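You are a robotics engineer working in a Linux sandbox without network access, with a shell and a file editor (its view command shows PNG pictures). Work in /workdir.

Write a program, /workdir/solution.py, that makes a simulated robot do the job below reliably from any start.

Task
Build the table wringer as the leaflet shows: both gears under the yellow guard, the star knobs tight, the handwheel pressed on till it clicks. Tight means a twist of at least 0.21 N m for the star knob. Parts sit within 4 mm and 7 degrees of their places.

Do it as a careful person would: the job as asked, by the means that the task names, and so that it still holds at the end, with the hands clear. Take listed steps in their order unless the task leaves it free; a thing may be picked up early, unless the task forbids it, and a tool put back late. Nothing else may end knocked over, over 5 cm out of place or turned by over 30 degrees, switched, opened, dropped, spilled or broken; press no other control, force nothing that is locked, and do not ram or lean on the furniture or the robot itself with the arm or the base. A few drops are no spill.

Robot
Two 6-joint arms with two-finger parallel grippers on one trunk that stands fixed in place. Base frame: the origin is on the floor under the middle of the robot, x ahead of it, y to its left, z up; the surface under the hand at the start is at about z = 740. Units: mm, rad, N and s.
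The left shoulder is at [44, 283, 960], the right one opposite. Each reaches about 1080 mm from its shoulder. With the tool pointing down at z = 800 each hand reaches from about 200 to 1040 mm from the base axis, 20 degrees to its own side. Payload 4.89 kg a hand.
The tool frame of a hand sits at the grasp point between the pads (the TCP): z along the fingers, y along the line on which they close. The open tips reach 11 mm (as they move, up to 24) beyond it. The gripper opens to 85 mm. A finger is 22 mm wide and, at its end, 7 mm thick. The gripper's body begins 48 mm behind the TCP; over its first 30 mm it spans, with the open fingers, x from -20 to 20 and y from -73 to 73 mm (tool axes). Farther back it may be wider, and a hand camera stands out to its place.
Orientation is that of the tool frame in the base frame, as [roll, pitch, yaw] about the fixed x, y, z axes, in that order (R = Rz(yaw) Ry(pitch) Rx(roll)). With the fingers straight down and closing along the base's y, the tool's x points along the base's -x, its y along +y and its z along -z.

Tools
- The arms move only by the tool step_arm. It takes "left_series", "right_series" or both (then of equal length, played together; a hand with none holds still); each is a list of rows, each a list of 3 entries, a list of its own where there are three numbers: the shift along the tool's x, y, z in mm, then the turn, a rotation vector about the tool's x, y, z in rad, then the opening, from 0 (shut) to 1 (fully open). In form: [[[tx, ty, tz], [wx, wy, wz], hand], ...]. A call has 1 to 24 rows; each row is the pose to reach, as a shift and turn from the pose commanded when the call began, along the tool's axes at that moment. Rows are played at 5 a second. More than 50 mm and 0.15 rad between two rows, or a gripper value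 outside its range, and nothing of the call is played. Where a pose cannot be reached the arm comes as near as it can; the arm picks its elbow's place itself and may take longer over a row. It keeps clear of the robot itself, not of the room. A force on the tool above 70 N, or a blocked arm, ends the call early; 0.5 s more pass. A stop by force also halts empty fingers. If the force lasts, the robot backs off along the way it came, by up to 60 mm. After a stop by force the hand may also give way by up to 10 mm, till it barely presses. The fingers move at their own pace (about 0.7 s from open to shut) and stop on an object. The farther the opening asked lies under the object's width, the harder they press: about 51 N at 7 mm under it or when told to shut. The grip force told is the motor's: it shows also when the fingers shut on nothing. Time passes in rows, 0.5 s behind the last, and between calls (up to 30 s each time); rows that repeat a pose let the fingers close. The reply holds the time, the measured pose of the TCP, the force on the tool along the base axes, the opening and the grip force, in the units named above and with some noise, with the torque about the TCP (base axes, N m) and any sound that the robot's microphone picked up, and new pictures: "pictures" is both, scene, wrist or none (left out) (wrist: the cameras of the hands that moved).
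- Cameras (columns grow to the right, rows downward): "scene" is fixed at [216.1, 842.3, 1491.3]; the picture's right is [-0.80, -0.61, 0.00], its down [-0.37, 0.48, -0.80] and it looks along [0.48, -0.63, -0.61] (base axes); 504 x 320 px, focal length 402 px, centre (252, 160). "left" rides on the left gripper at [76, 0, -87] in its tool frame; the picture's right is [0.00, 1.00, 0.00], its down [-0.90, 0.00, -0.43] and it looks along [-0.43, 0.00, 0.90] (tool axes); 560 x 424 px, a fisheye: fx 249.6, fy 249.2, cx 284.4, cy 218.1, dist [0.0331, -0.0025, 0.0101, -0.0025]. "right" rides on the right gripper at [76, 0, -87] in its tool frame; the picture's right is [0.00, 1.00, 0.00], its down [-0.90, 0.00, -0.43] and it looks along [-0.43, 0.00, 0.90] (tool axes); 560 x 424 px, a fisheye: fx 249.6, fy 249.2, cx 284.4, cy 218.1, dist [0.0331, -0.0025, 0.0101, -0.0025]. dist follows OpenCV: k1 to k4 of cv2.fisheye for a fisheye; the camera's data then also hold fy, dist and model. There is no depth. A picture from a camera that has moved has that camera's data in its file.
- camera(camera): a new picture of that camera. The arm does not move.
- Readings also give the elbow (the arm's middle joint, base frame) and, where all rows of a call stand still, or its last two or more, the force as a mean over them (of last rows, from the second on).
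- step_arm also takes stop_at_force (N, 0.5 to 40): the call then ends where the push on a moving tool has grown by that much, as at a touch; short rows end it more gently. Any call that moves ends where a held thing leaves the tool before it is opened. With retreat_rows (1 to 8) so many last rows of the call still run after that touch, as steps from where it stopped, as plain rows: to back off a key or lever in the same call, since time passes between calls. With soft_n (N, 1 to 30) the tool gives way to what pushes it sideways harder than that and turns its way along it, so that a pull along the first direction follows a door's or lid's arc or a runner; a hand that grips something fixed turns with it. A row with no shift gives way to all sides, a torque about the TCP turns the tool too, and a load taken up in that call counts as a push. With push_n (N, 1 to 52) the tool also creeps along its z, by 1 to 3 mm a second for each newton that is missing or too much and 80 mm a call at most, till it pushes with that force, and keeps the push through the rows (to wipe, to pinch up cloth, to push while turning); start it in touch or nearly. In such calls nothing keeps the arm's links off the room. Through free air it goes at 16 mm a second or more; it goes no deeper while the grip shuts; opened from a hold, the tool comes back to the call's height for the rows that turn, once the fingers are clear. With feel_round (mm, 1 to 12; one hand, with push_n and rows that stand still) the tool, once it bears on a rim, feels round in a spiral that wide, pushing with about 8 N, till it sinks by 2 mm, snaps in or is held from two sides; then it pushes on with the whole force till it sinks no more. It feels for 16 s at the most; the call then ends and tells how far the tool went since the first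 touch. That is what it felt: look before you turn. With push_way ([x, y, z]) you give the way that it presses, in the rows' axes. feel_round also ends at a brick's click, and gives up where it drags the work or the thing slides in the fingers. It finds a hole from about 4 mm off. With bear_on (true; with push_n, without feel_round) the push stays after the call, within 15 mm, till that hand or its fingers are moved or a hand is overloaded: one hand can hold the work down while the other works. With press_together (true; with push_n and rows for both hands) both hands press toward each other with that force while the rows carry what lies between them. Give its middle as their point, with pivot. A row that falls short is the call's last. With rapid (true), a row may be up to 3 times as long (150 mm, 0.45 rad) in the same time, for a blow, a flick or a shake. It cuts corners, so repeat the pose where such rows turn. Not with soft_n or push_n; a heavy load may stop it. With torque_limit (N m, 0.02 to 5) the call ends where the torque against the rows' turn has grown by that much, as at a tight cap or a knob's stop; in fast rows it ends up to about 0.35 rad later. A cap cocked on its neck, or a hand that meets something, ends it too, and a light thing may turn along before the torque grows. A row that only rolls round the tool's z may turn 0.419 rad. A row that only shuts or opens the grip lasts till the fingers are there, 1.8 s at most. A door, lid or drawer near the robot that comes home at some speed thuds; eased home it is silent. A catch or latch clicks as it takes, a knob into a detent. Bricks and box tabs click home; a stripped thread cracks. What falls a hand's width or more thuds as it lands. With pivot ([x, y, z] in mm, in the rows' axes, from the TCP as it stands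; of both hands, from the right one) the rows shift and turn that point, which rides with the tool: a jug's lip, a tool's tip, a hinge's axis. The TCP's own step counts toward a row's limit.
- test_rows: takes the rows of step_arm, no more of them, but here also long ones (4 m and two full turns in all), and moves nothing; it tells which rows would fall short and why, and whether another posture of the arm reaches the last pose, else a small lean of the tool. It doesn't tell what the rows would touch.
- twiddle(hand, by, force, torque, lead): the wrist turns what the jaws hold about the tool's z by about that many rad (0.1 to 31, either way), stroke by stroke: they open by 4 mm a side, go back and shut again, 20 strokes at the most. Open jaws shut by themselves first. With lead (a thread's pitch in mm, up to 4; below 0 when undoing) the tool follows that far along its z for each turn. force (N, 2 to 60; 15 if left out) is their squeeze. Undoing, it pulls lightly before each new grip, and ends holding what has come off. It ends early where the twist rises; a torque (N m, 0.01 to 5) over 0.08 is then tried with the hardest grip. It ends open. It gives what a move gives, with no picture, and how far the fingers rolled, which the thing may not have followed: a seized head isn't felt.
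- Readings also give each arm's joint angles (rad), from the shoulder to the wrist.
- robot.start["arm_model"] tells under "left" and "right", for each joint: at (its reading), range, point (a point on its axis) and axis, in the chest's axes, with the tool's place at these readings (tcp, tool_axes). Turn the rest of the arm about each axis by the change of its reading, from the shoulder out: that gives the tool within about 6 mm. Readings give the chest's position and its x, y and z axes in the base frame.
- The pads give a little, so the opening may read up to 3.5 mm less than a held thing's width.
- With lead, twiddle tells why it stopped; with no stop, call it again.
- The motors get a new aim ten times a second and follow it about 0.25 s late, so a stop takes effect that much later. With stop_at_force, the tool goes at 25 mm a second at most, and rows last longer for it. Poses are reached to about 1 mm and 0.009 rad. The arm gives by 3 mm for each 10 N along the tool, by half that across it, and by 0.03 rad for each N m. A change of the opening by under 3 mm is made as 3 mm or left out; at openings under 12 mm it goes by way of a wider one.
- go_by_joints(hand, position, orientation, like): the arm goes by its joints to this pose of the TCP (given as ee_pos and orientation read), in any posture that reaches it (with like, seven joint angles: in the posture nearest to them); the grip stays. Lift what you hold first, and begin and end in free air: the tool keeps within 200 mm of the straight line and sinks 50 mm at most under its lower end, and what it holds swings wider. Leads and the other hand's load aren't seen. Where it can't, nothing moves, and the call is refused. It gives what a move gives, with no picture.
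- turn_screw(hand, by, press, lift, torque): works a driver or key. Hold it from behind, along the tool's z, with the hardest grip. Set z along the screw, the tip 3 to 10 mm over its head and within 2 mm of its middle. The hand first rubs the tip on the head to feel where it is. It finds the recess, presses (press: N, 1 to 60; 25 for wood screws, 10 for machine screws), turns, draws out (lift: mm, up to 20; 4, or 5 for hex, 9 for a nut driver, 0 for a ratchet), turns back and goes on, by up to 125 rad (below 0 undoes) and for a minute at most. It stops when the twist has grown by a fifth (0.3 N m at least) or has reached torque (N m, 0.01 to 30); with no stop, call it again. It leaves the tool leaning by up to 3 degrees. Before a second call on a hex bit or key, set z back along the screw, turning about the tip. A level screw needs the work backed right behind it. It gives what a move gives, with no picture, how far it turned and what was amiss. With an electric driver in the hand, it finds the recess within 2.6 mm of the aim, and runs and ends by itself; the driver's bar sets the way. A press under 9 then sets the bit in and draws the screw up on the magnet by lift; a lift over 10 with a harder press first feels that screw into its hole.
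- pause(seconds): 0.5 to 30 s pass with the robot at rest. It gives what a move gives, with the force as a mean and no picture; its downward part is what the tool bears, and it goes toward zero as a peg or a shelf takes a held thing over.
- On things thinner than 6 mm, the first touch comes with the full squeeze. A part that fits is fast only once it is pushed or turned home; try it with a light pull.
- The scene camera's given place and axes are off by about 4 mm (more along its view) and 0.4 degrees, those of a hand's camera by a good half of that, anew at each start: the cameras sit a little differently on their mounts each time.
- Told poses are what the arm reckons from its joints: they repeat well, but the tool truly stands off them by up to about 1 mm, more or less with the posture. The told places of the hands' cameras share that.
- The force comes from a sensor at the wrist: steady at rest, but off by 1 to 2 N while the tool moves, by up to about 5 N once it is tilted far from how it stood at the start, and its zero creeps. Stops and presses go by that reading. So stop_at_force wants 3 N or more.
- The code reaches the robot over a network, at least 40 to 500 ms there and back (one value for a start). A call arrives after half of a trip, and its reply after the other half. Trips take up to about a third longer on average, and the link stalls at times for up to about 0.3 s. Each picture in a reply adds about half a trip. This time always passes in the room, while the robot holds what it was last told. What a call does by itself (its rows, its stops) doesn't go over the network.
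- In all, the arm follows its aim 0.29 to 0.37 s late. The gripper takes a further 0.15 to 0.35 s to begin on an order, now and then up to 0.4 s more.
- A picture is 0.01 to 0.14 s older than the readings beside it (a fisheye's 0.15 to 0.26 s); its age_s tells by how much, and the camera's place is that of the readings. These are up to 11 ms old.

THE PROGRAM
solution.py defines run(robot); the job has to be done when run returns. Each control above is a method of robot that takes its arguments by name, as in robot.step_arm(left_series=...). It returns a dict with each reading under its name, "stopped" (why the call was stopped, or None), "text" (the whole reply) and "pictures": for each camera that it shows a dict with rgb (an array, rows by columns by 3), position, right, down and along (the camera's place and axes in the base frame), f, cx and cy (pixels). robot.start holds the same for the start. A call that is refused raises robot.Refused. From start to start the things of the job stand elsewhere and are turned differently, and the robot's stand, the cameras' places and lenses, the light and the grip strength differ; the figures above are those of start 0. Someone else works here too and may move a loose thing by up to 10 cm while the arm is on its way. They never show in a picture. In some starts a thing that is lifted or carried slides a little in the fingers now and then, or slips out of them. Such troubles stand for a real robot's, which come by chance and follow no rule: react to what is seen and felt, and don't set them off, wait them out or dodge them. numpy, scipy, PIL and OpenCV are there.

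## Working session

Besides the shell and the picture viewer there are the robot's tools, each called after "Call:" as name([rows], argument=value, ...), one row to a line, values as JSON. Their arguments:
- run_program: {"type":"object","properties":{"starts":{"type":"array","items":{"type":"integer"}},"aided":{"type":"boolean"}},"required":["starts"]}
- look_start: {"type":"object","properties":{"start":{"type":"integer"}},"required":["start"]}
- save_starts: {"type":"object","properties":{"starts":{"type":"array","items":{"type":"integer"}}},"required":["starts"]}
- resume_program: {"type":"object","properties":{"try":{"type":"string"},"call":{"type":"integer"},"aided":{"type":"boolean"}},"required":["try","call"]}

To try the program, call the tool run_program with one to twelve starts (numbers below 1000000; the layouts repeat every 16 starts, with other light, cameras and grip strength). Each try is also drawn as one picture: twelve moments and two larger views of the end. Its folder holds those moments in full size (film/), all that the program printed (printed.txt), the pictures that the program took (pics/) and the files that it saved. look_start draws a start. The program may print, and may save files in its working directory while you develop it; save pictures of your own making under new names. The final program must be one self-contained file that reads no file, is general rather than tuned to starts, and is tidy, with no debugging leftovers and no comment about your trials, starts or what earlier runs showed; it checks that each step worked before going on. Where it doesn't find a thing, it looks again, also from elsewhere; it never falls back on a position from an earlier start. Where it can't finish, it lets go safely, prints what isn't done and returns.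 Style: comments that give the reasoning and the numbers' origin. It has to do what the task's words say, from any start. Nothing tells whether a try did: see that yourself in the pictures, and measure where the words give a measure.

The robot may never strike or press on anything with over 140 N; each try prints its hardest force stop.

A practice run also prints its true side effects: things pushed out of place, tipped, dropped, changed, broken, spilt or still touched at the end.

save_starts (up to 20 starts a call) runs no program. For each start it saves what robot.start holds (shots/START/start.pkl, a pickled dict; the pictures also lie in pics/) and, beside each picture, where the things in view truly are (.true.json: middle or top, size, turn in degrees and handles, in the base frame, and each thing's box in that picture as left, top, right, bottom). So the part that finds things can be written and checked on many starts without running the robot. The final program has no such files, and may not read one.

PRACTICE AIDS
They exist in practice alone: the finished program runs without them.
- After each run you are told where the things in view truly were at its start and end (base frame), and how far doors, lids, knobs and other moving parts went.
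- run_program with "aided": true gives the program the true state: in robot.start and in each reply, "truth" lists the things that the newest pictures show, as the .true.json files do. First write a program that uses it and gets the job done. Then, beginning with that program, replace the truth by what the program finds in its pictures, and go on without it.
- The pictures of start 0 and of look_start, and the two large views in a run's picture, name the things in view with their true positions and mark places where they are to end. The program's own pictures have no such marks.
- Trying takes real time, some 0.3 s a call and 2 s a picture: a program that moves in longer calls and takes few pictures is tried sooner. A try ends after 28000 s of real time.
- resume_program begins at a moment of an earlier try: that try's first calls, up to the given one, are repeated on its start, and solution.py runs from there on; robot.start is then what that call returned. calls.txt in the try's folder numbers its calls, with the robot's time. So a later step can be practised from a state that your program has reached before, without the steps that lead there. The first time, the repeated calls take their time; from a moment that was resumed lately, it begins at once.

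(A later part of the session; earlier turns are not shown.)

```bash
cd /workdir/dev; cat src/65_search.py src/70_room.py
```

```text
# ---------------------------------------------------------------- finding parts

CELL = 3.0  # of the map from above; about two pixels
FLAT = np.array([8, 8, 0.01, 1e-4, 1e-4, 0.2])  # how far off a part may be that stands on the table


def footprint(shape, lie, level):
    """A kernel for the map from above: positive on a shape's cut at a level, negative round it."""
    half = int(norm(shape.size) / 2 / CELL) + 6
    inside = np.zeros((2 * half + 1,) * 2, np.uint8)
    for prism in shape.solids:
        corners = carry(lie, prism.corners)
        if corners[:, 2].min() <= level <= corners[:, 2].max():
            cells = 16 * (corners[:, 1::-1] / CELL + half)
            cv2.fillConvexPoly(inside, cv2.convexHull(cells.round().astype(np.int32)), 1, shift=4)
    inside = cv2.dilate(inside, cv2.getStructuringElement(cv2.MORPH_ELLIPSE, (3, 3)))  # for blur
    around = cv2.dilate(inside, cv2.getStructuringElement(cv2.MORPH_ELLIPSE, (9, 9))) - inside
    return (inside / inside.sum() - around / around.sum()).astype(np.float32)


def patches(kind, lie, views, known):
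    """Where the views show patches of a kind's colour and outline: for each, poses to try."""
    level = lie[2, 3] + kind.level
    grid = ground_grid(TABLE + level, CELL)
    votes, weights = np.zeros((2, *grid.shape[:2]), np.float32)
    for view in views:
        pixels = view.pixels(grid)
        weight = (sample(view.clear * ~view.covered(known), pixels)
                  * (300 / norm(grid - view.eye)) ** 3)  # near views are sharper and steeper
        votes += weight * sample(np.float32(view.coloured(kind.colour)), pixels)
        weights += weight
    chart = votes / (weights + 0.05)
    length = kind.shape.size[:2].max()
    yaws = np.arange(0, kind.period - 0.01, np.pi / max(6, int(length / 8)))
    scores = np.array([cv2.filter2D(chart, -1, footprint(kind.shape, turn(yaw * Z) @ lie, level))
                       for yaw in yaws])
    best = scores.max(0)
    least = max(0.15, 0.6 * best.max())
    for _ in range(5):
        row, column = np.unravel_index(best.argmax(), best.shape)
        if best[row, column] < least:
            break
        near = norm(grid - grid[row, column]) < max(20, length / 3)
        best[near] = 0
        poses = [on_table(*grid[near][score[near].argmax(), :2], yaw) @ lie
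                 for yaw, score in zip(yaws, scores)]
        if length > 60:  # a long patch tells the heading but for a half turn, and its ends poorly
            first = scores[:, row, column].argmax()
            ends = poses[first % round(np.pi / yaws[1])::round(np.pi / yaws[1])]
            poses = [pose @ shift(slide * X) for pose in ends for slide in (0, -12, 12)]
        yield poses


def best_fit(kind, guesses, views, known):
    """Fits a kind's edges from several first guesses; gives the best pose and the share found."""
    middle = carry(guesses[0], kind.shape.middle)
    views = sorted((view for view in views if view.shows(middle[None])[0]),
                   key=lambda view: norm(view.eye - middle))[:4]
    screens = [thing for thing in known if norm(thing.middle - middle) < 350]
    marks = [np.float32(view.coloured(kind.mark[1])) for view in views if kind.mark]

    def merit(result):
        pose, found = result
        for mask, view in zip(marks, views):
            found += 0.3 / len(views) * sample(mask, view.pixels(carry(pose, np.array([kind.mark[0]]))))[0]
        return found

    pose, _ = max((fit(kind.shape, guess, views, FLAT, (6, 4, 3, 2), screens) for guess in guesses), key=merit)
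    pose, found = fit(kind.shape, pose, views, FLAT, (3, 2, 1.5), screens)
    if kind is FRAME and views:  # it is sought before the cameras are calibrated, so they disagree
        found = np.mean([fit(kind.shape, pose, [view], [2, 2, 2, 0.01, 0.01, 0.01], (5, 3, 2, 1.5), screens)[1]
                         for view in views])
    return pose, found

# ---------------------------------------------------------------- paths and grips

ROOMY = 25.0  # gap kept on the way from place to place
TIGHT = 5.0  # least gap at a grip: the models and the arm are each good to 1 or 2 mm
LIFT = 40.0  # takes a part out of its stand and over its low neighbours

# Taking a part somewhere: `tool` is the tool's pose in the part's frame, `goal` the part's new pose.
Move = collections.namedtuple("Move", "cost part arm grip tool goal")


def way_through(*offsets):
    """The shifts, some 20 mm apart, along straight lines from a place through offsets from it."""
    corners = [np.eye(4)] + [shift(offset) for offset in offsets]
    return np.vstack([corners[:1]] + [between(a, b) for a, b in zip(corners, corners[1:])])


UP = way_through(LIFT * Z)


class Room:
    """The two arms and what stands on the table; plans moves that touch nothing."""

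    def __init__(self, robot):
        self.robot = robot
        self.arms = self.left, self.right = Arm(robot, "left"), Arm(robot, "right")
        self.things = []
        self.area = None  # least and greatest x and y at which things were found on the table

    def other(self, arm):
        return self.right if arm is self.left else self.left

    def gaps(self, arm, joints, opening, ignore=(), loaded=False, alone=False):
        """For rows of joint angles, the least gap between the arm and the rest."""
        balls = arm.balls(joints, opening, loaded)
        gaps = balls[..., 2] - balls[..., 3] - TABLE + 2
        for thing in self.things:
            if thing is not arm.load and thing not in ignore:
                gaps = np.minimum(gaps, thing.gaps(balls))
        gaps += 3 * (balls[..., 3] < 6.5)  # the pads' place is known best, and they have to come near
        if not alone:
            other = self.other(arm)
            theirs = other.balls(other.joints(other.pose)[None], other.opening)[0]
            for ball in theirs[theirs[:, 3] > 7]:
                gaps = np.minimum(gaps, norm(balls[..., :3] - ball[:3]) - balls[..., 3] - ball[3] - 15)
        return gaps.min(1)

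    def route(self, arm, goal):
        """Tool poses along a free way to the goal, or None.

        The joints move evenly, so the wrist never winds up.  Where something is in the way,
        the hand first backs off along its fingers, or the arm lifts from the shoulder, which
        raises the hand without turning it.
        """
        tools = np.array([arm.pose, goal])
        ends, opening = arm.joints(tools), max(arm.opening, arm.asked)
        if np.isnan(ends).any():
            return None
        end_gaps = self.gaps(arm, ends, opening, loaded=True)
        lever = np.array([900, 900, 650, 350, 300, 120])  # mm of travel for a radian of each joint

        def through(corners):
            return np.vstack([np.linspace(a, b, int(norm((b - a) * lever) / 15) + 2)
                              for a, b in zip(corners, corners[1:])])

        def free(corners):
            joints = through(corners)
            away = norm(arm.skeleton(joints)[0][:, None, :3, 3] - tools[:, :3, 3])
            # Near its ends the way may be as narrow as they are.
            need = np.minimum(ROOMY, (end_gaps - 2 + 0.25 * np.maximum(0, away - 70)).min(1))
            return np.all(self.gaps(arm, joints, opening, loaded=True) >= need)

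        @functools.cache
        def outlet(end, back, lift):
            backed = arm.joints(tools[end] @ shift(-back * Z))
            corners = [ends[end], backed, backed - lift / 900 * np.array([0, 1, 0, 1, 0, 0])]
            return corners if not np.isnan(backed).any() and free(corners) else None

        detours = list(itertools.product((0, 60, 120), (0, 45, 90, 150, 230, 340)))
        for first, last in sorted(itertools.product(detours, repeat=2), key=np.sum):
            out, home = outlet(0, *first), outlet(1, *last)
            if out and home and free([out[-1], home[-1]]):
                poses = arm.skeleton(through(out + home[::-1]))[0]
                return thinned(np.vstack([poses[:-1], [goal]]), 35 if arm.load else 45)
        return None

    def travel(self, arm, goal):
        way = self.route(arm, goal)
        if way is None:
            raise Trouble(f"no free way for the {arm.side} arm")
        if not arm.play(way):
            raise Trouble(f"the {arm.side} arm was stopped on its way: {arm.stopped}")

    def both(self, ways, opening, **options):
        for arm in self.arms:
            arm.asked = opening
        return play_together(self.arms, ways, **options)

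    def park(self, arm):
        """High up at its own side an arm is out of the other's way."""
        goal = shift(520, -arm.sense * 500, TABLE + 300) @ DOWN
        if norm(arm.pose[:3, 3] - goal[:3, 3]) > 30:
            self.travel(arm, goal)

    def crowding(self, arm, tool, grip, way, ignore):
        """Cost of gripping or letting go at a pose: loaded along a way from it, empty behind it."""
        loaded, empty = arm.joints(way @ tool), arm.joints(np.linspace(tool, arm.behind(tool), 5))
        if not np.all(np.vstack([loaded, empty])[:, 2] > 0.2):  # a nearly straight elbow, or NaN
            return np.inf
        return nearness(np.r_[self.gaps(arm, loaded, grip.width, ignore, alone=True),
                              self.gaps(arm, empty, grip.opening, ignore, alone=True)])

    def access(self, arm, part, grip, poses, prices, way, limit=np.inf):
        """Of several poses of a part, the one that suits a grip best: its cost and the pose.

        `way` holds the motions, in the room, that the part makes from there: one row for
        all poses, or one for each.
        """
        tools = poses @ grip.pose
        ways = np.broadcast_to(way.reshape(len(way), -1, 4, 4), (len(way), len(poses), 4, 4))
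        costs = effort(arm, ways @ tools) + prices
        best = np.inf, None
        for i in np.argsort(costs)[:30]:  # gaps take long to work out, so the likeliest first
            if costs[i] >= min(best[0], limit):
                break
            cost = costs[i] + self.crowding(arm, tools[i], grip, ways[:, i], [part])
            if cost < best[0]:
                best = cost, poses[i]
        return best

    def choose(self, parts, goals, prices, way, fitting=True):
        """The best Move that takes one of the parts to one of the goals in one grip, or None."""
        best = None
        holds = sorted((grip for grip in parts[0].kind.holds if grip.fits or not fitting),
                       key=lambda grip: grip.cost)
        for grip, arm, part in itertools.product(holds, self.arms, parts):
            limit = (best.cost if best else np.inf) - grip.cost
            held = part.pose @ turn(grip.skew * Z)
            taking, start = self.access(arm, part, grip, held @ part.kind.copies, 0, UP, limit)
            if taking < limit:
                leaving, goal = self.access(arm, part, grip, goals, prices, way, limit - taking)
                if taking + leaving < limit:
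                    best = Move(grip.cost + taking + leaving, part, arm, grip,
                                inv(part.pose) @ start @ grip.pose, goal @ inv(start) @ held)
        return best

    def free_spots(self, part, keep_out=()):
        """Poses on the table where a part has room round it, and a price for how little."""
        # The table is known to be there, and clear, only among the things found on it.
        (near, right), (far, left) = self.area
        spots = np.array([on_table(x, y, yaw) for x in np.arange(near + 15, far, 30)
                          for y in np.arange(right + 15, left, 30) for yaw in np.arange(24) * 15 * DEG])
        balls = carry_balls(spots, part.shape.balls[part.shape.balls[:, 2] < 20] + [0, 0, 0, 5])
        gaps = ROOMY * np.all((balls[..., :2] > self.area[0]) & (balls[..., :2] < self.area[1]), (1, 2))
        for thing in [*self.things, *keep_out]:
            if thing is not part:
                gaps[gaps > 0] = np.minimum(gaps[gaps > 0], thing.gaps(balls[gaps > 0]).min(1))
        prices = 2 * (1 - gaps / ROOMY) + norm(spots[:, :3, 3] - part.pose[:3, 3]) / 500
        return spots[gaps > 0], prices[gaps > 0]

    def stopover(self, part, goals, prices, way):
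        """A Move to a place on the table from where some arm can take the part to a goal."""
        spots, spot_prices = self.free_spots(part)
        onward = np.full(len(spots), np.inf)
        for arm, grip in itertools.product(self.arms, part.kind.holds):
            if grip.fits and grip.cost < onward.min(initial=np.inf) + 2:
                leaving, _ = self.access(arm, part, grip, goals, prices, way)
                onward = np.minimum(onward, grip.cost + leaving + effort(arm, spots[None] @ grip.pose))
        for _ in range(8):  # so far only the reach was weighed, not the room for the next grip
            move = self.choose([part], spots, onward + spot_prices, UP, fitting=False)
            if not move:
                break
            now, part.pose = part.pose, move.goal
            suits, part.pose = self.choose([part], goals, prices, way), now
            if suits:
                return move
            onward[norm(spots[:, :3, 3] - move.goal[:3, 3]) < 35] = np.inf
        return None


def effort(arm, tools):
    """How hard it is for an arm to pass through tool poses (first index); upright is easiest."""
    strain = arm.strain(tools)
    return (strain.mean(0) + strain.max(0)) / 2 + (1 + tools[0, ..., 2, 2]) / 2


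def nearness(gaps):
    """The cost of coming so near to things."""
    return np.inf if gaps.min() < TIGHT else 4 * max(0, 1 - gaps.min() / 15) ** 2


def thinned(poses, step):
    """As few of the poses as keep the rows within step_arm's limits (50 mm, 0.15 rad)."""
    kept, last = [], poses[0]
    for pose, following in zip(poses, poses[1:]):
        way = twist(inv(last) @ following)
        if norm(way[:3]) > step or norm(way[3:]) > 0.135:
            kept += list(between(last, pose, step, 0.135))
            last = pose
    return np.array(kept + list(between(last, poses[-1], step, 0.135)))
```

```bash
cd /workdir/dev; cat src/75_bench.py src/80_handling.py
```

```text
# ---------------------------------------------------------------- knowing what stands where

# Share of a part's edges that the pictures show.  On the right part it is 0.5 to 0.95,
# on clutter up to 0.45, on the bare table under 0.15.
SURE, LIKELY, PRESENT = 0.55, 0.45, 0.3
# Places (x, y to the arm's own side) from which the cameras see the whole table: first and second try.
LOOKOUTS = ([(830, 480), (790, 170)], [(640, 560), (660, 300), (850, 320), (680, 40)])
# Large parts of a telling colour first: what they take up is left out when the others are sought.
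SEARCH_ORDER = (BLUE, CREAM, BOARD, WHEEL, BAR, GUARD, SPRING, BRONZE, BLACK, KNOB, PAN)


class Bench(Room):
    """Looks for the parts and keeps their poses up to date."""

    def __init__(self, robot):
        super().__init__(robot)
        self.frame = self.rest = None  # the wringer's frame and the rollers' rest

    def loose(self, kind=None):
        return [thing for thing in self.things if isinstance(thing, Part) and thing.seat is None
                and thing is not self.frame and kind in (None, thing.kind)]

    def besides(self, part):
        return [thing for thing in self.things if thing is not part]

    def place_frame(self, pose):
        self.frame.pose = pose
        for thing in self.things:
            if isinstance(thing, Part) and thing.seat is not None:
                thing.pose = pose @ thing.seat

    def views_from(self, arm, poses):
        """Pictures from those of the tool poses that the empty hand can get to."""
        self.park(self.other(arm))
        arm.asked = FULL_OPENING  # open fingers leave the middle of the picture free
        views = []
        for pose in poses:
            if arm.strain(pose) < np.inf and self.route(arm, pose) is not None:
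                self.travel(arm, pose)
                views.append(arm.look())
        return views

    def overview(self, places):
        return [view for arm in self.arms for view in self.views_from(
            arm, [shift(x, -arm.sense * y, TABLE + 290) @ DOWN for x, y in places])]

    def look_closer(self, point, line=0 * X):
        """Two pictures of a point from nearby and from different sides; if may be, along a line."""
        sight = unit([-0.26, 0, 0.97])  # in the tool frame: near the picture's middle, clear of the fingers
        options = []
        for arm, far, lean, side in itertools.product(
                self.arms, (230, 290, 360), (-15, 0, 20, 40), (-70, -35, 0, 35, 70)):
            pose = (shift(point) @ turn(side * DEG * Z) @ turn(-lean * DEG * Y) @ DOWN
                    @ shift(-CAMERA_AT - far * sight))
            eye, cost = carry(pose, CAMERA_AT), arm.strain(pose) + far / 100 + abs(side) / 200
            # Parts not yet found may stand anywhere; but for the frame none is over 100 mm high.
            if (cost < np.inf and pose[2, 3] > TABLE + 135
                    and self.gaps(arm, arm.joints(pose)[None], FULL_OPENING, alone=True)[0] > ROOMY):
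                hidden = any(thing.shape.hides(carry(inv(thing.pose), point[None]),
                                               carry(inv(thing.pose), eye))[0] for thing in self.things)
                options.append((cost + 3 * hidden - 5 * abs(unit(eye - point) @ line), arm, pose, eye))
        views = []
        for _, arm, pose, eye in sorted(options, key=lambda option: option[0]):
            if len(views) < 2 and all(norm(eye - view.eye) > 90 for view in views):
                views += self.views_from(arm, [pose])
        return views

    def find(self, kind, views):
        """The pose of one more part of a kind.  Further pictures that it takes are added to `views`."""
        inspected, lookouts = [], [LOOKOUTS[1]]
        for _ in range(8):
            fits = [best_fit(kind, guesses, views, self.things)
                    for guesses in patches(kind, shift(kind.rest * Z), views, self.things)]
            doubtful = []
            for pose, found in sorted(fits, key=lambda result: -result[1]):
                middle = carry(pose, kind.shape.middle)
                seen_close = any(norm(middle - point) < 40 for point in inspected)
                if found >= (LIKELY if seen_close and not doubtful else SURE):
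                    return self.facing(pose) if kind is GUARD else pose
                if found >= PRESENT and not seen_close:
                    doubtful.append(middle)
            if doubtful:
                inspected.append(doubtful[0])
                views += self.look_closer(doubtful[0])
            elif lookouts:
                views += self.overview(lookouts.pop())
            else:
                break
        raise Trouble(f"no {kind.name} was found")

    def facing(self, pose):
        """The guard's pose or that turned half round: the grey table shows through its open side."""
        foot, vote = pose[:3, 3], 0
        for view in self.look_closer(foot + 15 * Z, pose[:3, 0]):
            saturation = sample(view.tones, view.pixels(foot[None]))[0, 1]  # 0.9 on a wall, 0.3 inside
            vote += unit(view.eye - foot) @ pose[:3, 0] * (0.65 - saturation)
        return pose if vote >= 0 else pose @ turn(np.pi * Z)

    def calibrate(self, arm):
        """Finds how the camera sits on the hand, from pictures of the frame with the hand turned."""
        side, (x, y, _) = -arm.sense, self.frame.middle
        place = shift(min(x - 50, 810), y + side * 140, TABLE + 225)
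        views = self.views_from(arm, [
            place @ turn(-lean * DEG * Y) @ turn(-side * tilt * DEG * X) @ DOWN @ turn(side * roll * DEG * Z)
            for lean, tilt, roll in [(15, 0, -150), (15, 0, -70), (15, 0, 0), (15, 0, 80), (35, 0, 0), (10, 30, 60)]])
        pose, found = fit(FRAME.shape, self.frame.pose, views, FLAT, (8, 6, 4, 3))
        if len(views) >= 3:
            pose, found = fit(FRAME.shape, pose, views, FLAT, (6, 4, 3, 2, 2, 1.5, 1.5), mount=True)
        if found < PRESENT:
            arm.mount = np.eye(4)
            raise Trouble("the frame is not where it was seen")
        self.frame.pose = pose
        return views

    def survey(self):
        """Finds the frame, all parts and, under them, their stands."""
        self.things = []
        views = self.overview(LOOKOUTS[0])
        self.frame = Part(FRAME, self.find(FRAME, views))
        self.things.append(self.frame)
        for arm in self.right, self.left:
            views += self.calibrate(arm)
        for kind in SEARCH_ORDER:
            for _ in range(kind.count):
                self.things.append(Part(kind, self.find(kind, views)))
            if kind is CREAM:
                self.rest = stand(ROLLER_REST, self.things[-2:])
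                self.things.append(self.rest)
            elif kind in (BOARD, WHEEL):
                self.things.append(stand(BOARD_REST if kind is BOARD else WHEEL_REST, self.loose(kind)))
        places = np.vstack([thing.balls[:, :2] for thing in self.things])
        self.area = places.min(0), np.minimum(places.max(0), [1060, np.inf])  # the leaflet stands behind

    def recheck(self):
        """Looks over the table again, and seeks whatever is no longer where it was."""
        views = self.overview(LOOKOUTS[0])
        lost = []
        for part in [self.frame] + self.loose():
            pose, found = best_fit(part.kind, [part.pose], views, self.besides(part))
            if found >= LIKELY:
                part.pose = pose
            else:
                lost.append(part)
        self.things = [thing for thing in self.things if thing not in lost]
        try:
            while lost:
                lost[0].pose = self.find(lost[0].kind, views)
                self.things.append(lost.pop(0))
        finally:
            self.things += lost
            self.place_frame(self.frame.pose)

    def sight_frame(self, views):
        """Measures the frame anew.  Seen from where the hand works, the arm's own errors drop out."""
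        last = on_table(*self.frame.pose[:2, 3], yaw_of(self.frame.pose))

        def measure(offset):
            return fit(FRAME.shape, last @ shift(offset), views, [2, 2, 0.3, 0.001, 0.001, 0.01],
                       (6, 5, 3, 2, 1.5), self.besides(self.frame))

        pose, found = measure(0 * X)
        if found < SURE:  # it may have been pushed farther than the fit looks
            pose, found = max([(pose, found)] + [measure(far * way) for far in (-16, -7, 7, 16) for way in (X, Y)],
                              key=lambda result: result[1])
        if found < PRESENT:
            raise Trouble("the frame is not where it was")
        self.place_frame(pose)

    def sight_load(self, arm, view):
        """Measures how the part sits between the pads; it may have slid or swung along them."""
        part, pads = arm.load, arm.pose @ shift(12 * Z)
        still = fit(part.shape, part.pose, [view], [1, 0.3, 1, 0.003, 0.02, 0.005], (5, 3, 2, 1.5), axes=pads)
        slid = max((fit(part.shape, pads @ shift(x, 0, z) @ inv(pads) @ part.pose, [view],
                        [3, 0.3, 3, 0.003, 0.1, 0.005], (9, 6, 4, 3, 2, 1.5), axes=pads)
                    for x in (-5, 0, 5) for z in (-3, 0, 5)), key=lambda result: result[1])
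        part.pose, found = slid if slid[1] > still[1] + 0.08 else still
        arm.in_hand = inv(arm.pose) @ part.pose
        if found < PRESENT:
            raise Trouble(f"the {part.kind.name} does not sit in the hand as it should")


def stand(shape, parts):
    """The stand on which parts were laid out: midway under them, and turned like them."""
    x, y, _ = np.mean([part.pose[:3, 3] for part in parts], 0)
    return Thing(shape, on_table(x, y, yaw_of(parts[0].pose)))


# ---------------------------------------------------------------- taking and leaving parts

class Hands(Bench):
    """Takes parts up and puts them down."""

    def take(self, move):
        """Grips a part, after a last look at it, and lifts it."""
        arm, part, grip = move.arm, move.part, move.grip
        self.park(self.other(arm))
        arm.asked = min(FULL_OPENING, grip.opening)
        self.travel(arm, arm.behind(part.pose @ move.tool))
        pose, found = fit(part.shape, part.pose, [arm.look()], [3, 3, 0.3, 0.001, 0.001, 0.05],
                          (8, 6, 4, 3, 2, 1.5), self.besides(part))
        if found < PRESENT or norm(pose[:3, 3] - part.pose[:3, 3]) > 8:
            raise Trouble(f"the {part.kind.name} is not where it was")
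        part.pose = part.taken_from = pose
        tool = pose @ move.tool
        arm.line(tool @ shift(-25 * Z))
        arm.line(tool, stop_at_force=10)
        if norm(arm.pose[:3, 3] - tool[:3, 3]) > 4:
            arm.line(arm.behind(tool))
            raise Trouble(f"the fingers met something at the {part.kind.name}")
        arm.grip(grip.width - 8)  # that far under the width they press with their whole force
        if not arm.holds() or abs(arm.opening - grip.width) > 5:
            arm.grip(grip.opening)
            arm.line(arm.behind(tool))
            raise Trouble(f"the fingers missed the {part.kind.name}")
        # The pads centre and align the part; only the tool's error along them stays.
        error = twist(inv(tool) @ arm.pose) * [1, 0, 1, 0, 1, 0]
        arm.load, arm.in_hand = part, inv(tool @ untwist(error)) @ pose @ turn(grip.skew * Z)
        if not arm.line(shift(LIFT * Z) @ arm.pose):
            raise Trouble(f"the {part.kind.name} did not come up with the hand")

    def let_go(self, arm):
        arm.load = None
        arm.grip(arm.opening + PLAY + 1)
        arm.line(arm.behind(arm.pose))

    def set_down(self, arm, goal):
        """Puts what an arm holds on the table or on a stand."""
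        part = arm.load
        self.travel(arm, shift(LIFT * Z) @ goal @ inv(arm.in_hand))
        self.sight_load(arm, arm.look())
        self.lower(arm, goal)
        if abs(part.pose[2, 3] - goal[2, 3]) > 6:
            arm.line(shift(LIFT * Z) @ arm.pose)
            raise Trouble(f"the {part.kind.name} met something as it was put down")
        self.let_go(arm)
        part.pose = on_table(*part.pose[:2, 3], yaw_of(goal), goal[2, 3] - TABLE)

    def lower(self, arm, goal):
        tool = goal @ inv(arm.in_hand)
        arm.line(shift(12 * Z) @ tool)
        arm.line(shift(-4 * Z) @ tool, 5, stop_at_force=5)

    def fetch(self, kind, goals, prices, way):
        """Takes a loose part in a grip that suits one of the goals, by way of the table if need be."""
        parts = self.loose(kind)
        for _ in range(3):
            move = self.choose(parts, goals, prices, way)
            if move:
                self.take(move)
                return move
            # Rollers and the wheel would not stay where they are put.
            moves = [self.stopover(part, goals, prices, way) for part in parts if not kind.rest]
            moves = [move for move in moves if move]
            if not moves:
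                break
            move = min(moves, key=lambda move: move.cost)
            self.take(move)
            self.set_down(move.arm, move.goal)
        raise Trouble(f"no grip brings a {kind.name} to its place")

    def free_hands(self):
        """Puts back whatever is still held, and gets both arms out of the way."""
        for arm in sorted(self.arms, key=lambda arm: arm.load is None):
            part = arm.load
            if part and arm.holds():
                self.travel(arm, shift(LIFT * Z) @ part.taken_from @ inv(arm.in_hand))
                self.lower(arm, part.taken_from)
            if part:
                self.let_go(arm)
                part.pose = part.taken_from
            self.park(arm)
```

```bash
cd /workdir/dev; sed -n 1,290p src/85_build.py
```

```text
# ---------------------------------------------------------------- the job

# A part that is lowered into the frame: its seat there, from how high over that it comes, from
# how far in front it comes to that height, and how far it may slide down its slot by itself.
Step = collections.namedtuple("Step", "kind seat rise door drops", defaults=(0, (0,)))
STEPS = ([Step(BRONZE, shift(s * POST_X, 0, SILL), 148, drops=(0, 3, 20, 35, 50, 66)) for s in BOTH]
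         + [Step(PAN, shift(0, 0, BASE_TOP), 90, 120),  # in over the legs, between the posts
            Step(CREAM, shift(0, 0, 65), 135), Step(BLUE, shift(0, 0, 101), 100)]
         + [Step(BLACK, shift(s * POST_X, 0, 109), 75, drops=(0, 3, 5)) for s in BOTH]
         + [Step(SPRING, shift(s * POST_X, 0, 129), 55) for s in BOTH]
         + [Step(GUARD, shift(-141, 0, 38), 105),
            Step(BAR, shift(0, 0, POST_TOP), 40, 70)])  # from in front, since it hides the studs
KNOB_STEPS = [Step(KNOB, shift(s * POST_X, -s * STUD_Y, 162), 30) for s in BOTH]
PAN_PLAY = 13.0  # from an end of the seated pan to the post
WHEEL_SEAT = shift(149.5, 0, 65)  # against its catch; the click takes it 1.5 mm farther
WHEEL_SEATS = np.array([WHEEL_SEAT @ turn(angle * DEG * X) for angle in range(-100, 101, 10)])

STROKE = 120 * DEG  # of the hand round a stud
PITCH, THREAD = 1.0, 5.5  # the knob goes down 1 mm a turn, and so far in all
TWIST = 0.36  # N m; 0.21 is asked for, and the wrist's reading is good to about 0.05
OVER_KNOBS, OVER_PINS = 205.0, 110.0  # heights at which the far and the near board are carried


def pinches(end, far):
    """Poses, in a board's frame, of a hand whose shut fingertips press on one end; and prices.

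    A hand that grips a board has no room beside the rollers.  Leaning outward, these pass
    the posts; leaning back toward the robot, they reach farther.
    """
    poses, prices = [], []
    for out, back in itertools.product(np.array([56, 50, 42, 35]) * DEG, np.array([0, 7, 12, 17]) * DEG):
        along = np.array([-end * np.sin(out), 0, -np.cos(out)])
        pose = shift(-along * tip_reach(0) - 7 * np.array([-end * np.cos(out), 0, np.sin(out)]))
        pose[:3, :3] = np.c_[-Y, np.cross(along, -Y), along]
        poses.append(shift(end * 96.5, 8 if far else -8, 4.5) @ turn(back * X) @ pose)
        prices.append(abs(out - 50 * DEG) + 2 * back)
    return np.array(poses), np.array(prices)


def poke(point, end):
    """Poses of a hand whose shut fingertips press along the frame's x on a point at one end."""
    tip = shift(-10, 0, -tip_reach(0))  # leaning, it is their upper edge that touches
    return np.array([shift(point) @ turn((1 - end) * np.pi / 2 * Z) @ turn(roll * DEG * X)
                     @ turn((180 + 58) * DEG * Y) @ tip for roll in (0, -20, 20, -40, 40)])


def square(frame):
    """A frame's pose, or that turned half round: with +x to the robot's right and +y away from it."""
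    return frame if frame[1, 0] < 0 else frame @ turn(np.pi * Z)


class Builder(Hands):
    """The steps of the leaflet."""

    # ---- the frame

    def awkwardness(self, frames):
        """For poses of the frame, how hard the steps at the edge of the arms' reach would be."""
        bare, total = Thing(FRAME.shape, np.eye(4)), 0
        needs = [(step.kind, step.seat @ step.kind.copies, step.rise)
                 for step in STEPS + KNOB_STEPS if step.kind in (PAN, BLUE, GUARD, BAR, KNOB)]
        for kind, seats, rise in needs + [(WHEEL, WHEEL_SEATS, 0)]:
            lying, least = np.vstack([part.pose @ kind.copies for part in self.loose(kind)]), 9
            for grip, arm in itertools.product(kind.holds, self.arms):
                tools = seats @ grip.pose
                tools = tools[bare.gaps(carry_balls(tools, hand_balls(round(grip.opening)))).min(1) > 1]
                if grip.fits and len(tools):
                    taking = min(3, effort(arm, lying[None] @ grip.pose).min())  # 3 for a stopover
                    leaving = effort(arm, frames[None, :, None] @ shift(rise * Z) @ tools).min(1)
                    least = np.minimum(least, grip.cost + taking + leaving)
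            total = total + least
        over = inv(self.frame.pose) @ square(self.frame.pose) @ shift(0, LEG_Y, OVER_KNOBS)
        for arm in self.arms:
            holds, prices = pinches(arm.sense, True)
            total += (effort(arm, frames[None, :, None] @ over @ holds) + prices).min(1, initial=9)
        return total

    def station(self, stuck):
        """Where the frame is best built up, and the loose parts, none of the stuck, in the way of that."""
        now = self.frame.pose
        straight = yaw_of(now) - yaw_of(square(now)) - np.pi / 2
        poses = np.array([now] + [on_table(x, y, yaw) for x in np.arange(760, 960, 10)
                                  for y in np.arange(-150, 200, 25) for yaw in (straight, yaw_of(now))])
        costs = self.awkwardness(poses) + norm(poses[:, :3, 3] - now[:3, 3]) / 300
        costs[1:] += 1  # for the trouble of moving it at all
        others, best = self.besides(self.frame), (np.inf, now, [])
        gaps_now = np.array([self.frame.gaps(thing.balls).min() for thing in others])
        movable = np.array([thing in self.loose() and not thing.kind.rest and thing not in stuck for thing in others])
        at_rollers = carry_balls(np.array([roller.pose @ CREAM.holds[0].pose for roller in self.loose(CREAM) + self.loose(BLUE)]),
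                                 hand_balls(round(CREAM.holds[0].opening)))  # room for the hand that takes them
        for i in np.argsort(costs):
            if costs[i] >= best[0]:
                break
            swept = [Thing(FRAME.shape, pose) for pose in between(now, poses[i], 30)]
            gaps = np.array([min(frame.gaps(thing.balls).min() for frame in swept) for thing in others])
            met = gaps < np.minimum(gaps_now - 1, np.where(movable, 15, 5))
            cost = costs[i] + met.sum() + min(3, nearness(swept[-1].gaps(at_rollers)))
            if np.all(movable[met]) and cost < best[0]:
                best = cost, poses[i] if i else now, list(itertools.compress(others, met))
        return best[1:]

    def post_grip(self, arm, frames):
        """The tool's best pose, in the frame, for holding the post on an arm's side while it moves."""
        upright, options = inv(self.frame.pose) @ square(self.frame.pose), []
        # By the near cheek of the post's slot; leaning so far, the palm stays in front of it.
        for grip in grips(X, (arm.sense * POST_X, -15, 110), POST_WIDTH, 0, (40, 50, 60)):
            tool = upright @ grip.pose
            tools = np.vstack([frames @ tool, frames[[0, -1]] @ tool @ shift(-60 * Z)])
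            if effort(arm, tools) < np.inf:
                gaps = self.gaps(arm, arm.joints(tools), POST_WIDTH + 20, [self.frame], alone=True)
                options.append((grip.cost + effort(arm, tools) + nearness(gaps), tool))
        cost, tool = min(options, key=lambda option: option[0], default=(np.inf, None))
        if cost == np.inf:
            raise Trouble("the hands cannot get at the frame's posts")
        return tool

    def make_way(self):
        """Chooses a place for the frame and moves the parts that lie in its way there."""
        stuck = []
        goal, in_the_way = self.station(stuck)
        while in_the_way:
            part = max(in_the_way, key=lambda part: norm(part.shape.size))  # room is scarce
            swept = [Thing(FRAME.shape, pose) for pose in between(self.frame.pose, goal, 30)]
            move = self.choose([part], *self.free_spots(part, swept), UP, fitting=False)
            if move:
                self.take(move)
                self.set_down(move.arm, move.goal)
                in_the_way.remove(part)
            else:
                stuck.append(part)
                goal, in_the_way = self.station(stuck)
        return goal

    def bring_frame(self):
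        """Slides the bare frame, by its two posts, to where all its seats are within reach."""
        goal = self.make_way()
        if goal is self.frame.pose:
            return
        frames = np.vstack([[self.frame.pose], between(self.frame.pose, goal, 30)])
        holds = [self.post_grip(arm, frames) for arm in self.arms]
        for arm in self.arms:
            self.park(arm)
        for arm, hold in zip(self.arms, holds):
            arm.asked = POST_WIDTH + 20
            self.travel(arm, self.frame.pose @ hold @ shift(-60 * Z))
        self.sight_frame([arm.look() for arm in self.arms])
        start = on_table(*self.frame.pose[:2, 3], yaw_of(self.frame.pose))
        try:
            if not self.both([between(arm.pose, start @ hold, count=4) for arm, hold in zip(self.arms, holds)],
                             POST_WIDTH + 20, stop_at_force=12):
                raise Trouble("the fingers met something at the frame's posts")
            self.both([[arm.pose] for arm in self.arms], 0)
            if not all(arm.holds() for arm in self.arms):
                raise Trouble("the fingers missed the frame's posts")
            self.both([between(start, goal, 10, 0.03) @ hold for hold in holds], 0)
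            reached = np.mean([arm.pose @ inv(hold) for arm, hold in zip(self.arms, holds)], 0)
            self.place_frame(on_table(*reached[:2, 3], yaw_of(reached)))
        finally:
            self.both([[arm.pose] for arm in self.arms], POST_WIDTH + 20)
            self.both([between(arm.pose, arm.pose @ shift(-60 * Z), count=3) for arm in self.arms], POST_WIDTH + 20)
        self.sight_frame([arm.look() for arm in self.arms])
        if norm(self.frame.pose[:2, 3] - goal[:2, 3]) > 20:  # it lags by about a tenth of the way
            raise Trouble("the frame did not slide along")

    # ---- parts that go in from above

    def bring_over(self, arm, place, offset):
        """Carries a part to an offset from its place in the frame, and measures both there."""
        self.travel(arm, shift(offset) @ self.frame.pose @ place @ inv(arm.in_hand))
        view = arm.look()
        self.sight_load(arm, view)
        self.sight_frame([view])

    def slide_in(self, arm, place, offset, slack):
        """Moves a part from an offset straight to its place; says whether it got within the slack."""
        goal, way = self.frame.pose @ place, -offset / norm(offset)
        tool = goal @ inv(arm.in_hand)

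        def to_go():
            return (goal[:3, 3] - arm.load.pose[:3, 3]) @ way

        arm.line(shift(offset) @ tool)
        arm.line(shift(offset + 6 * way) @ tool)  # after a short move the tool stands truest
        arm.line(shift(1.5 * way) @ tool, 10, stop_at_force=10)
        for _ in range(4):  # it bears on a rim or rubs: feel for the way in, then go on straight
            before = to_go()
            if before < slack:
                break
            arm.push(way, 10, 2, feel_round=4)
            if to_go() > before - 1.5:
                break
            if to_go() > slack:
                arm.line(shift((to_go() + 1.5) * way) @ arm.pose, 10, stop_at_force=10)
        if to_go() < slack:
            return True
        arm.line(shift(-way * (norm(offset) - to_go())) @ arm.pose, 10)
        return False

    def gauge_pan(self, arm, place):
        """The pan's ends mirror too much to be seen well, so a touch on a post tells where they are."""
        over, along = self.frame.pose @ place, self.frame.pose[:3, 0]
        tool = over @ inv(arm.in_hand)
        arm.line(tool)
        arm.line(shift(5 * along) @ tool)
        if arm.line(shift(21 * along) @ tool, 0.8, stop_at_force=3):
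            arm.line(tool)
            raise Trouble("the drip pan did not meet the post")
        error = PAN_PLAY - (arm.pose - tool)[:3, 3] @ along
        arm.in_hand = inv(tool) @ shift(error * along) @ over

    def enter(self, arm, place, offset, door=0 * Z, slack=2.5):
        """Brings a held part to its place in the frame, measuring anew whenever it does not go in."""
        for _ in range(3):
            self.bring_over(arm, place, offset + door)
            if arm.load.kind is PAN:
                self.gauge_pan(arm, shift(offset) @ place)
            if self.slide_in(arm, place, offset, slack):
                return
            arm.line(shift(door) @ arm.pose)
        raise Trouble(f"the {arm.load.kind.name} does not go in")

    def check_seat(self, part, seat, views):
        """Sees that a part which was let go sits on its seat, and counts it as built in."""
        part.seat = seat
        self.place_frame(self.frame.pose)
        pose, found = fit(part.shape, part.pose, views, [2, 2, 2, 0.01, 0.01, 0.01], (5, 3, 2, 1.5),
                          self.besides(part))

    def insert(self, step):
        drops = np.repeat(step.drops, len(step.kind.copies))
        goals = np.array([shift(drop * Z) @ self.frame.pose @ step.seat @ copy
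                          for drop in step.drops for copy in step.kind.copies])
        door = -step.door * square(self.frame.pose)[:3, 1]
        ways = np.repeat(way_through(step.rise * Z, step.rise * Z + door)[:, None], len(goals), 1)
        ways[..., 2, 3] = np.maximum(0, ways[..., 2, 3] - drops)
        move = self.fetch(step.kind, goals, drops / 40, ways)
        place = inv(self.frame.pose) @ move.goal
        drop = place[2, 3] - step.seat[2, 3]
        self.enter(move.arm, place, (step.rise - drop) * Z, door)
        self.let_go(move.arm)
        self.check_seat(move.part, shift(-drop * Z) @ place, [move.arm.look()])

    # ---- the star knobs

    def fit_knob(self, step):
        seat = self.frame.pose @ step.seat
        way = np.vstack([way_through(step.rise * Z),
                         [about(seat[:3, 3], turn(-angle * Z)) for angle in np.linspace(0, STROKE, 5)]])
        move = self.fetch(KNOB, seat @ KNOB.copies, 0, way)
        arm, knob = move.arm, move.part
        place = inv(self.frame.pose) @ move.goal
        self.enter(arm, shift(THREAD * Z) @ place, (step.rise - THREAD) * Z)
        arm.push(-Z, 6)  # so that the thread takes
        arm.load, knob.seat = None, place
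        try:
            self.tighten(arm, knob.pose[:3, 3])
        finally:
            self.let_go(arm)
        self.check_seat(knob, place, [arm.look()])

    def tighten(self, arm, axis):
        """Screws a knob down by strokes round its stud; unlike the wrist's roll, they allow a leaning hand."""
        first = aim = arm.pose
        turned, running = 0.0, []

        def tool(angle):
            sunk = min(THREAD, turned * PITCH / (2 * np.pi))
            return shift(-sunk * Z) @ about(axis, turn(-angle * Z)) @ first

        def torque():
            return arm.moment[2] + np.cross((arm.pose[:3, 3] - axis) / 1000, arm.force)[2]

        def stroke(opening, angles):
            """Gripping, the hand is held off its aim; so the rows count from that, unless it was stopped."""
            nonlocal aim
            arm.asked, poses = opening, [tool(angle) for angle in angles]
            aim = poses[-1] if arm.play(poses, origin=aim, rapid=True) else arm.pose

        def swing_back():
            angle = yaw_of(first @ inv(aim))
            stroke(KNOB_WIDTH + 10, np.linspace(angle, 0, 7))

        for _ in range(32):  # 18 strokes bring it down
            stroke(KNOB_WIDTH - 2, [*np.linspace(0, STROKE, 7), STROKE])  # so light a grip slips before harm is done
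            turned += STROKE
            running.append(torque())
            swing_back()
            if running[-1] > np.median(running) + 0.13 or len(running) > 21:
```

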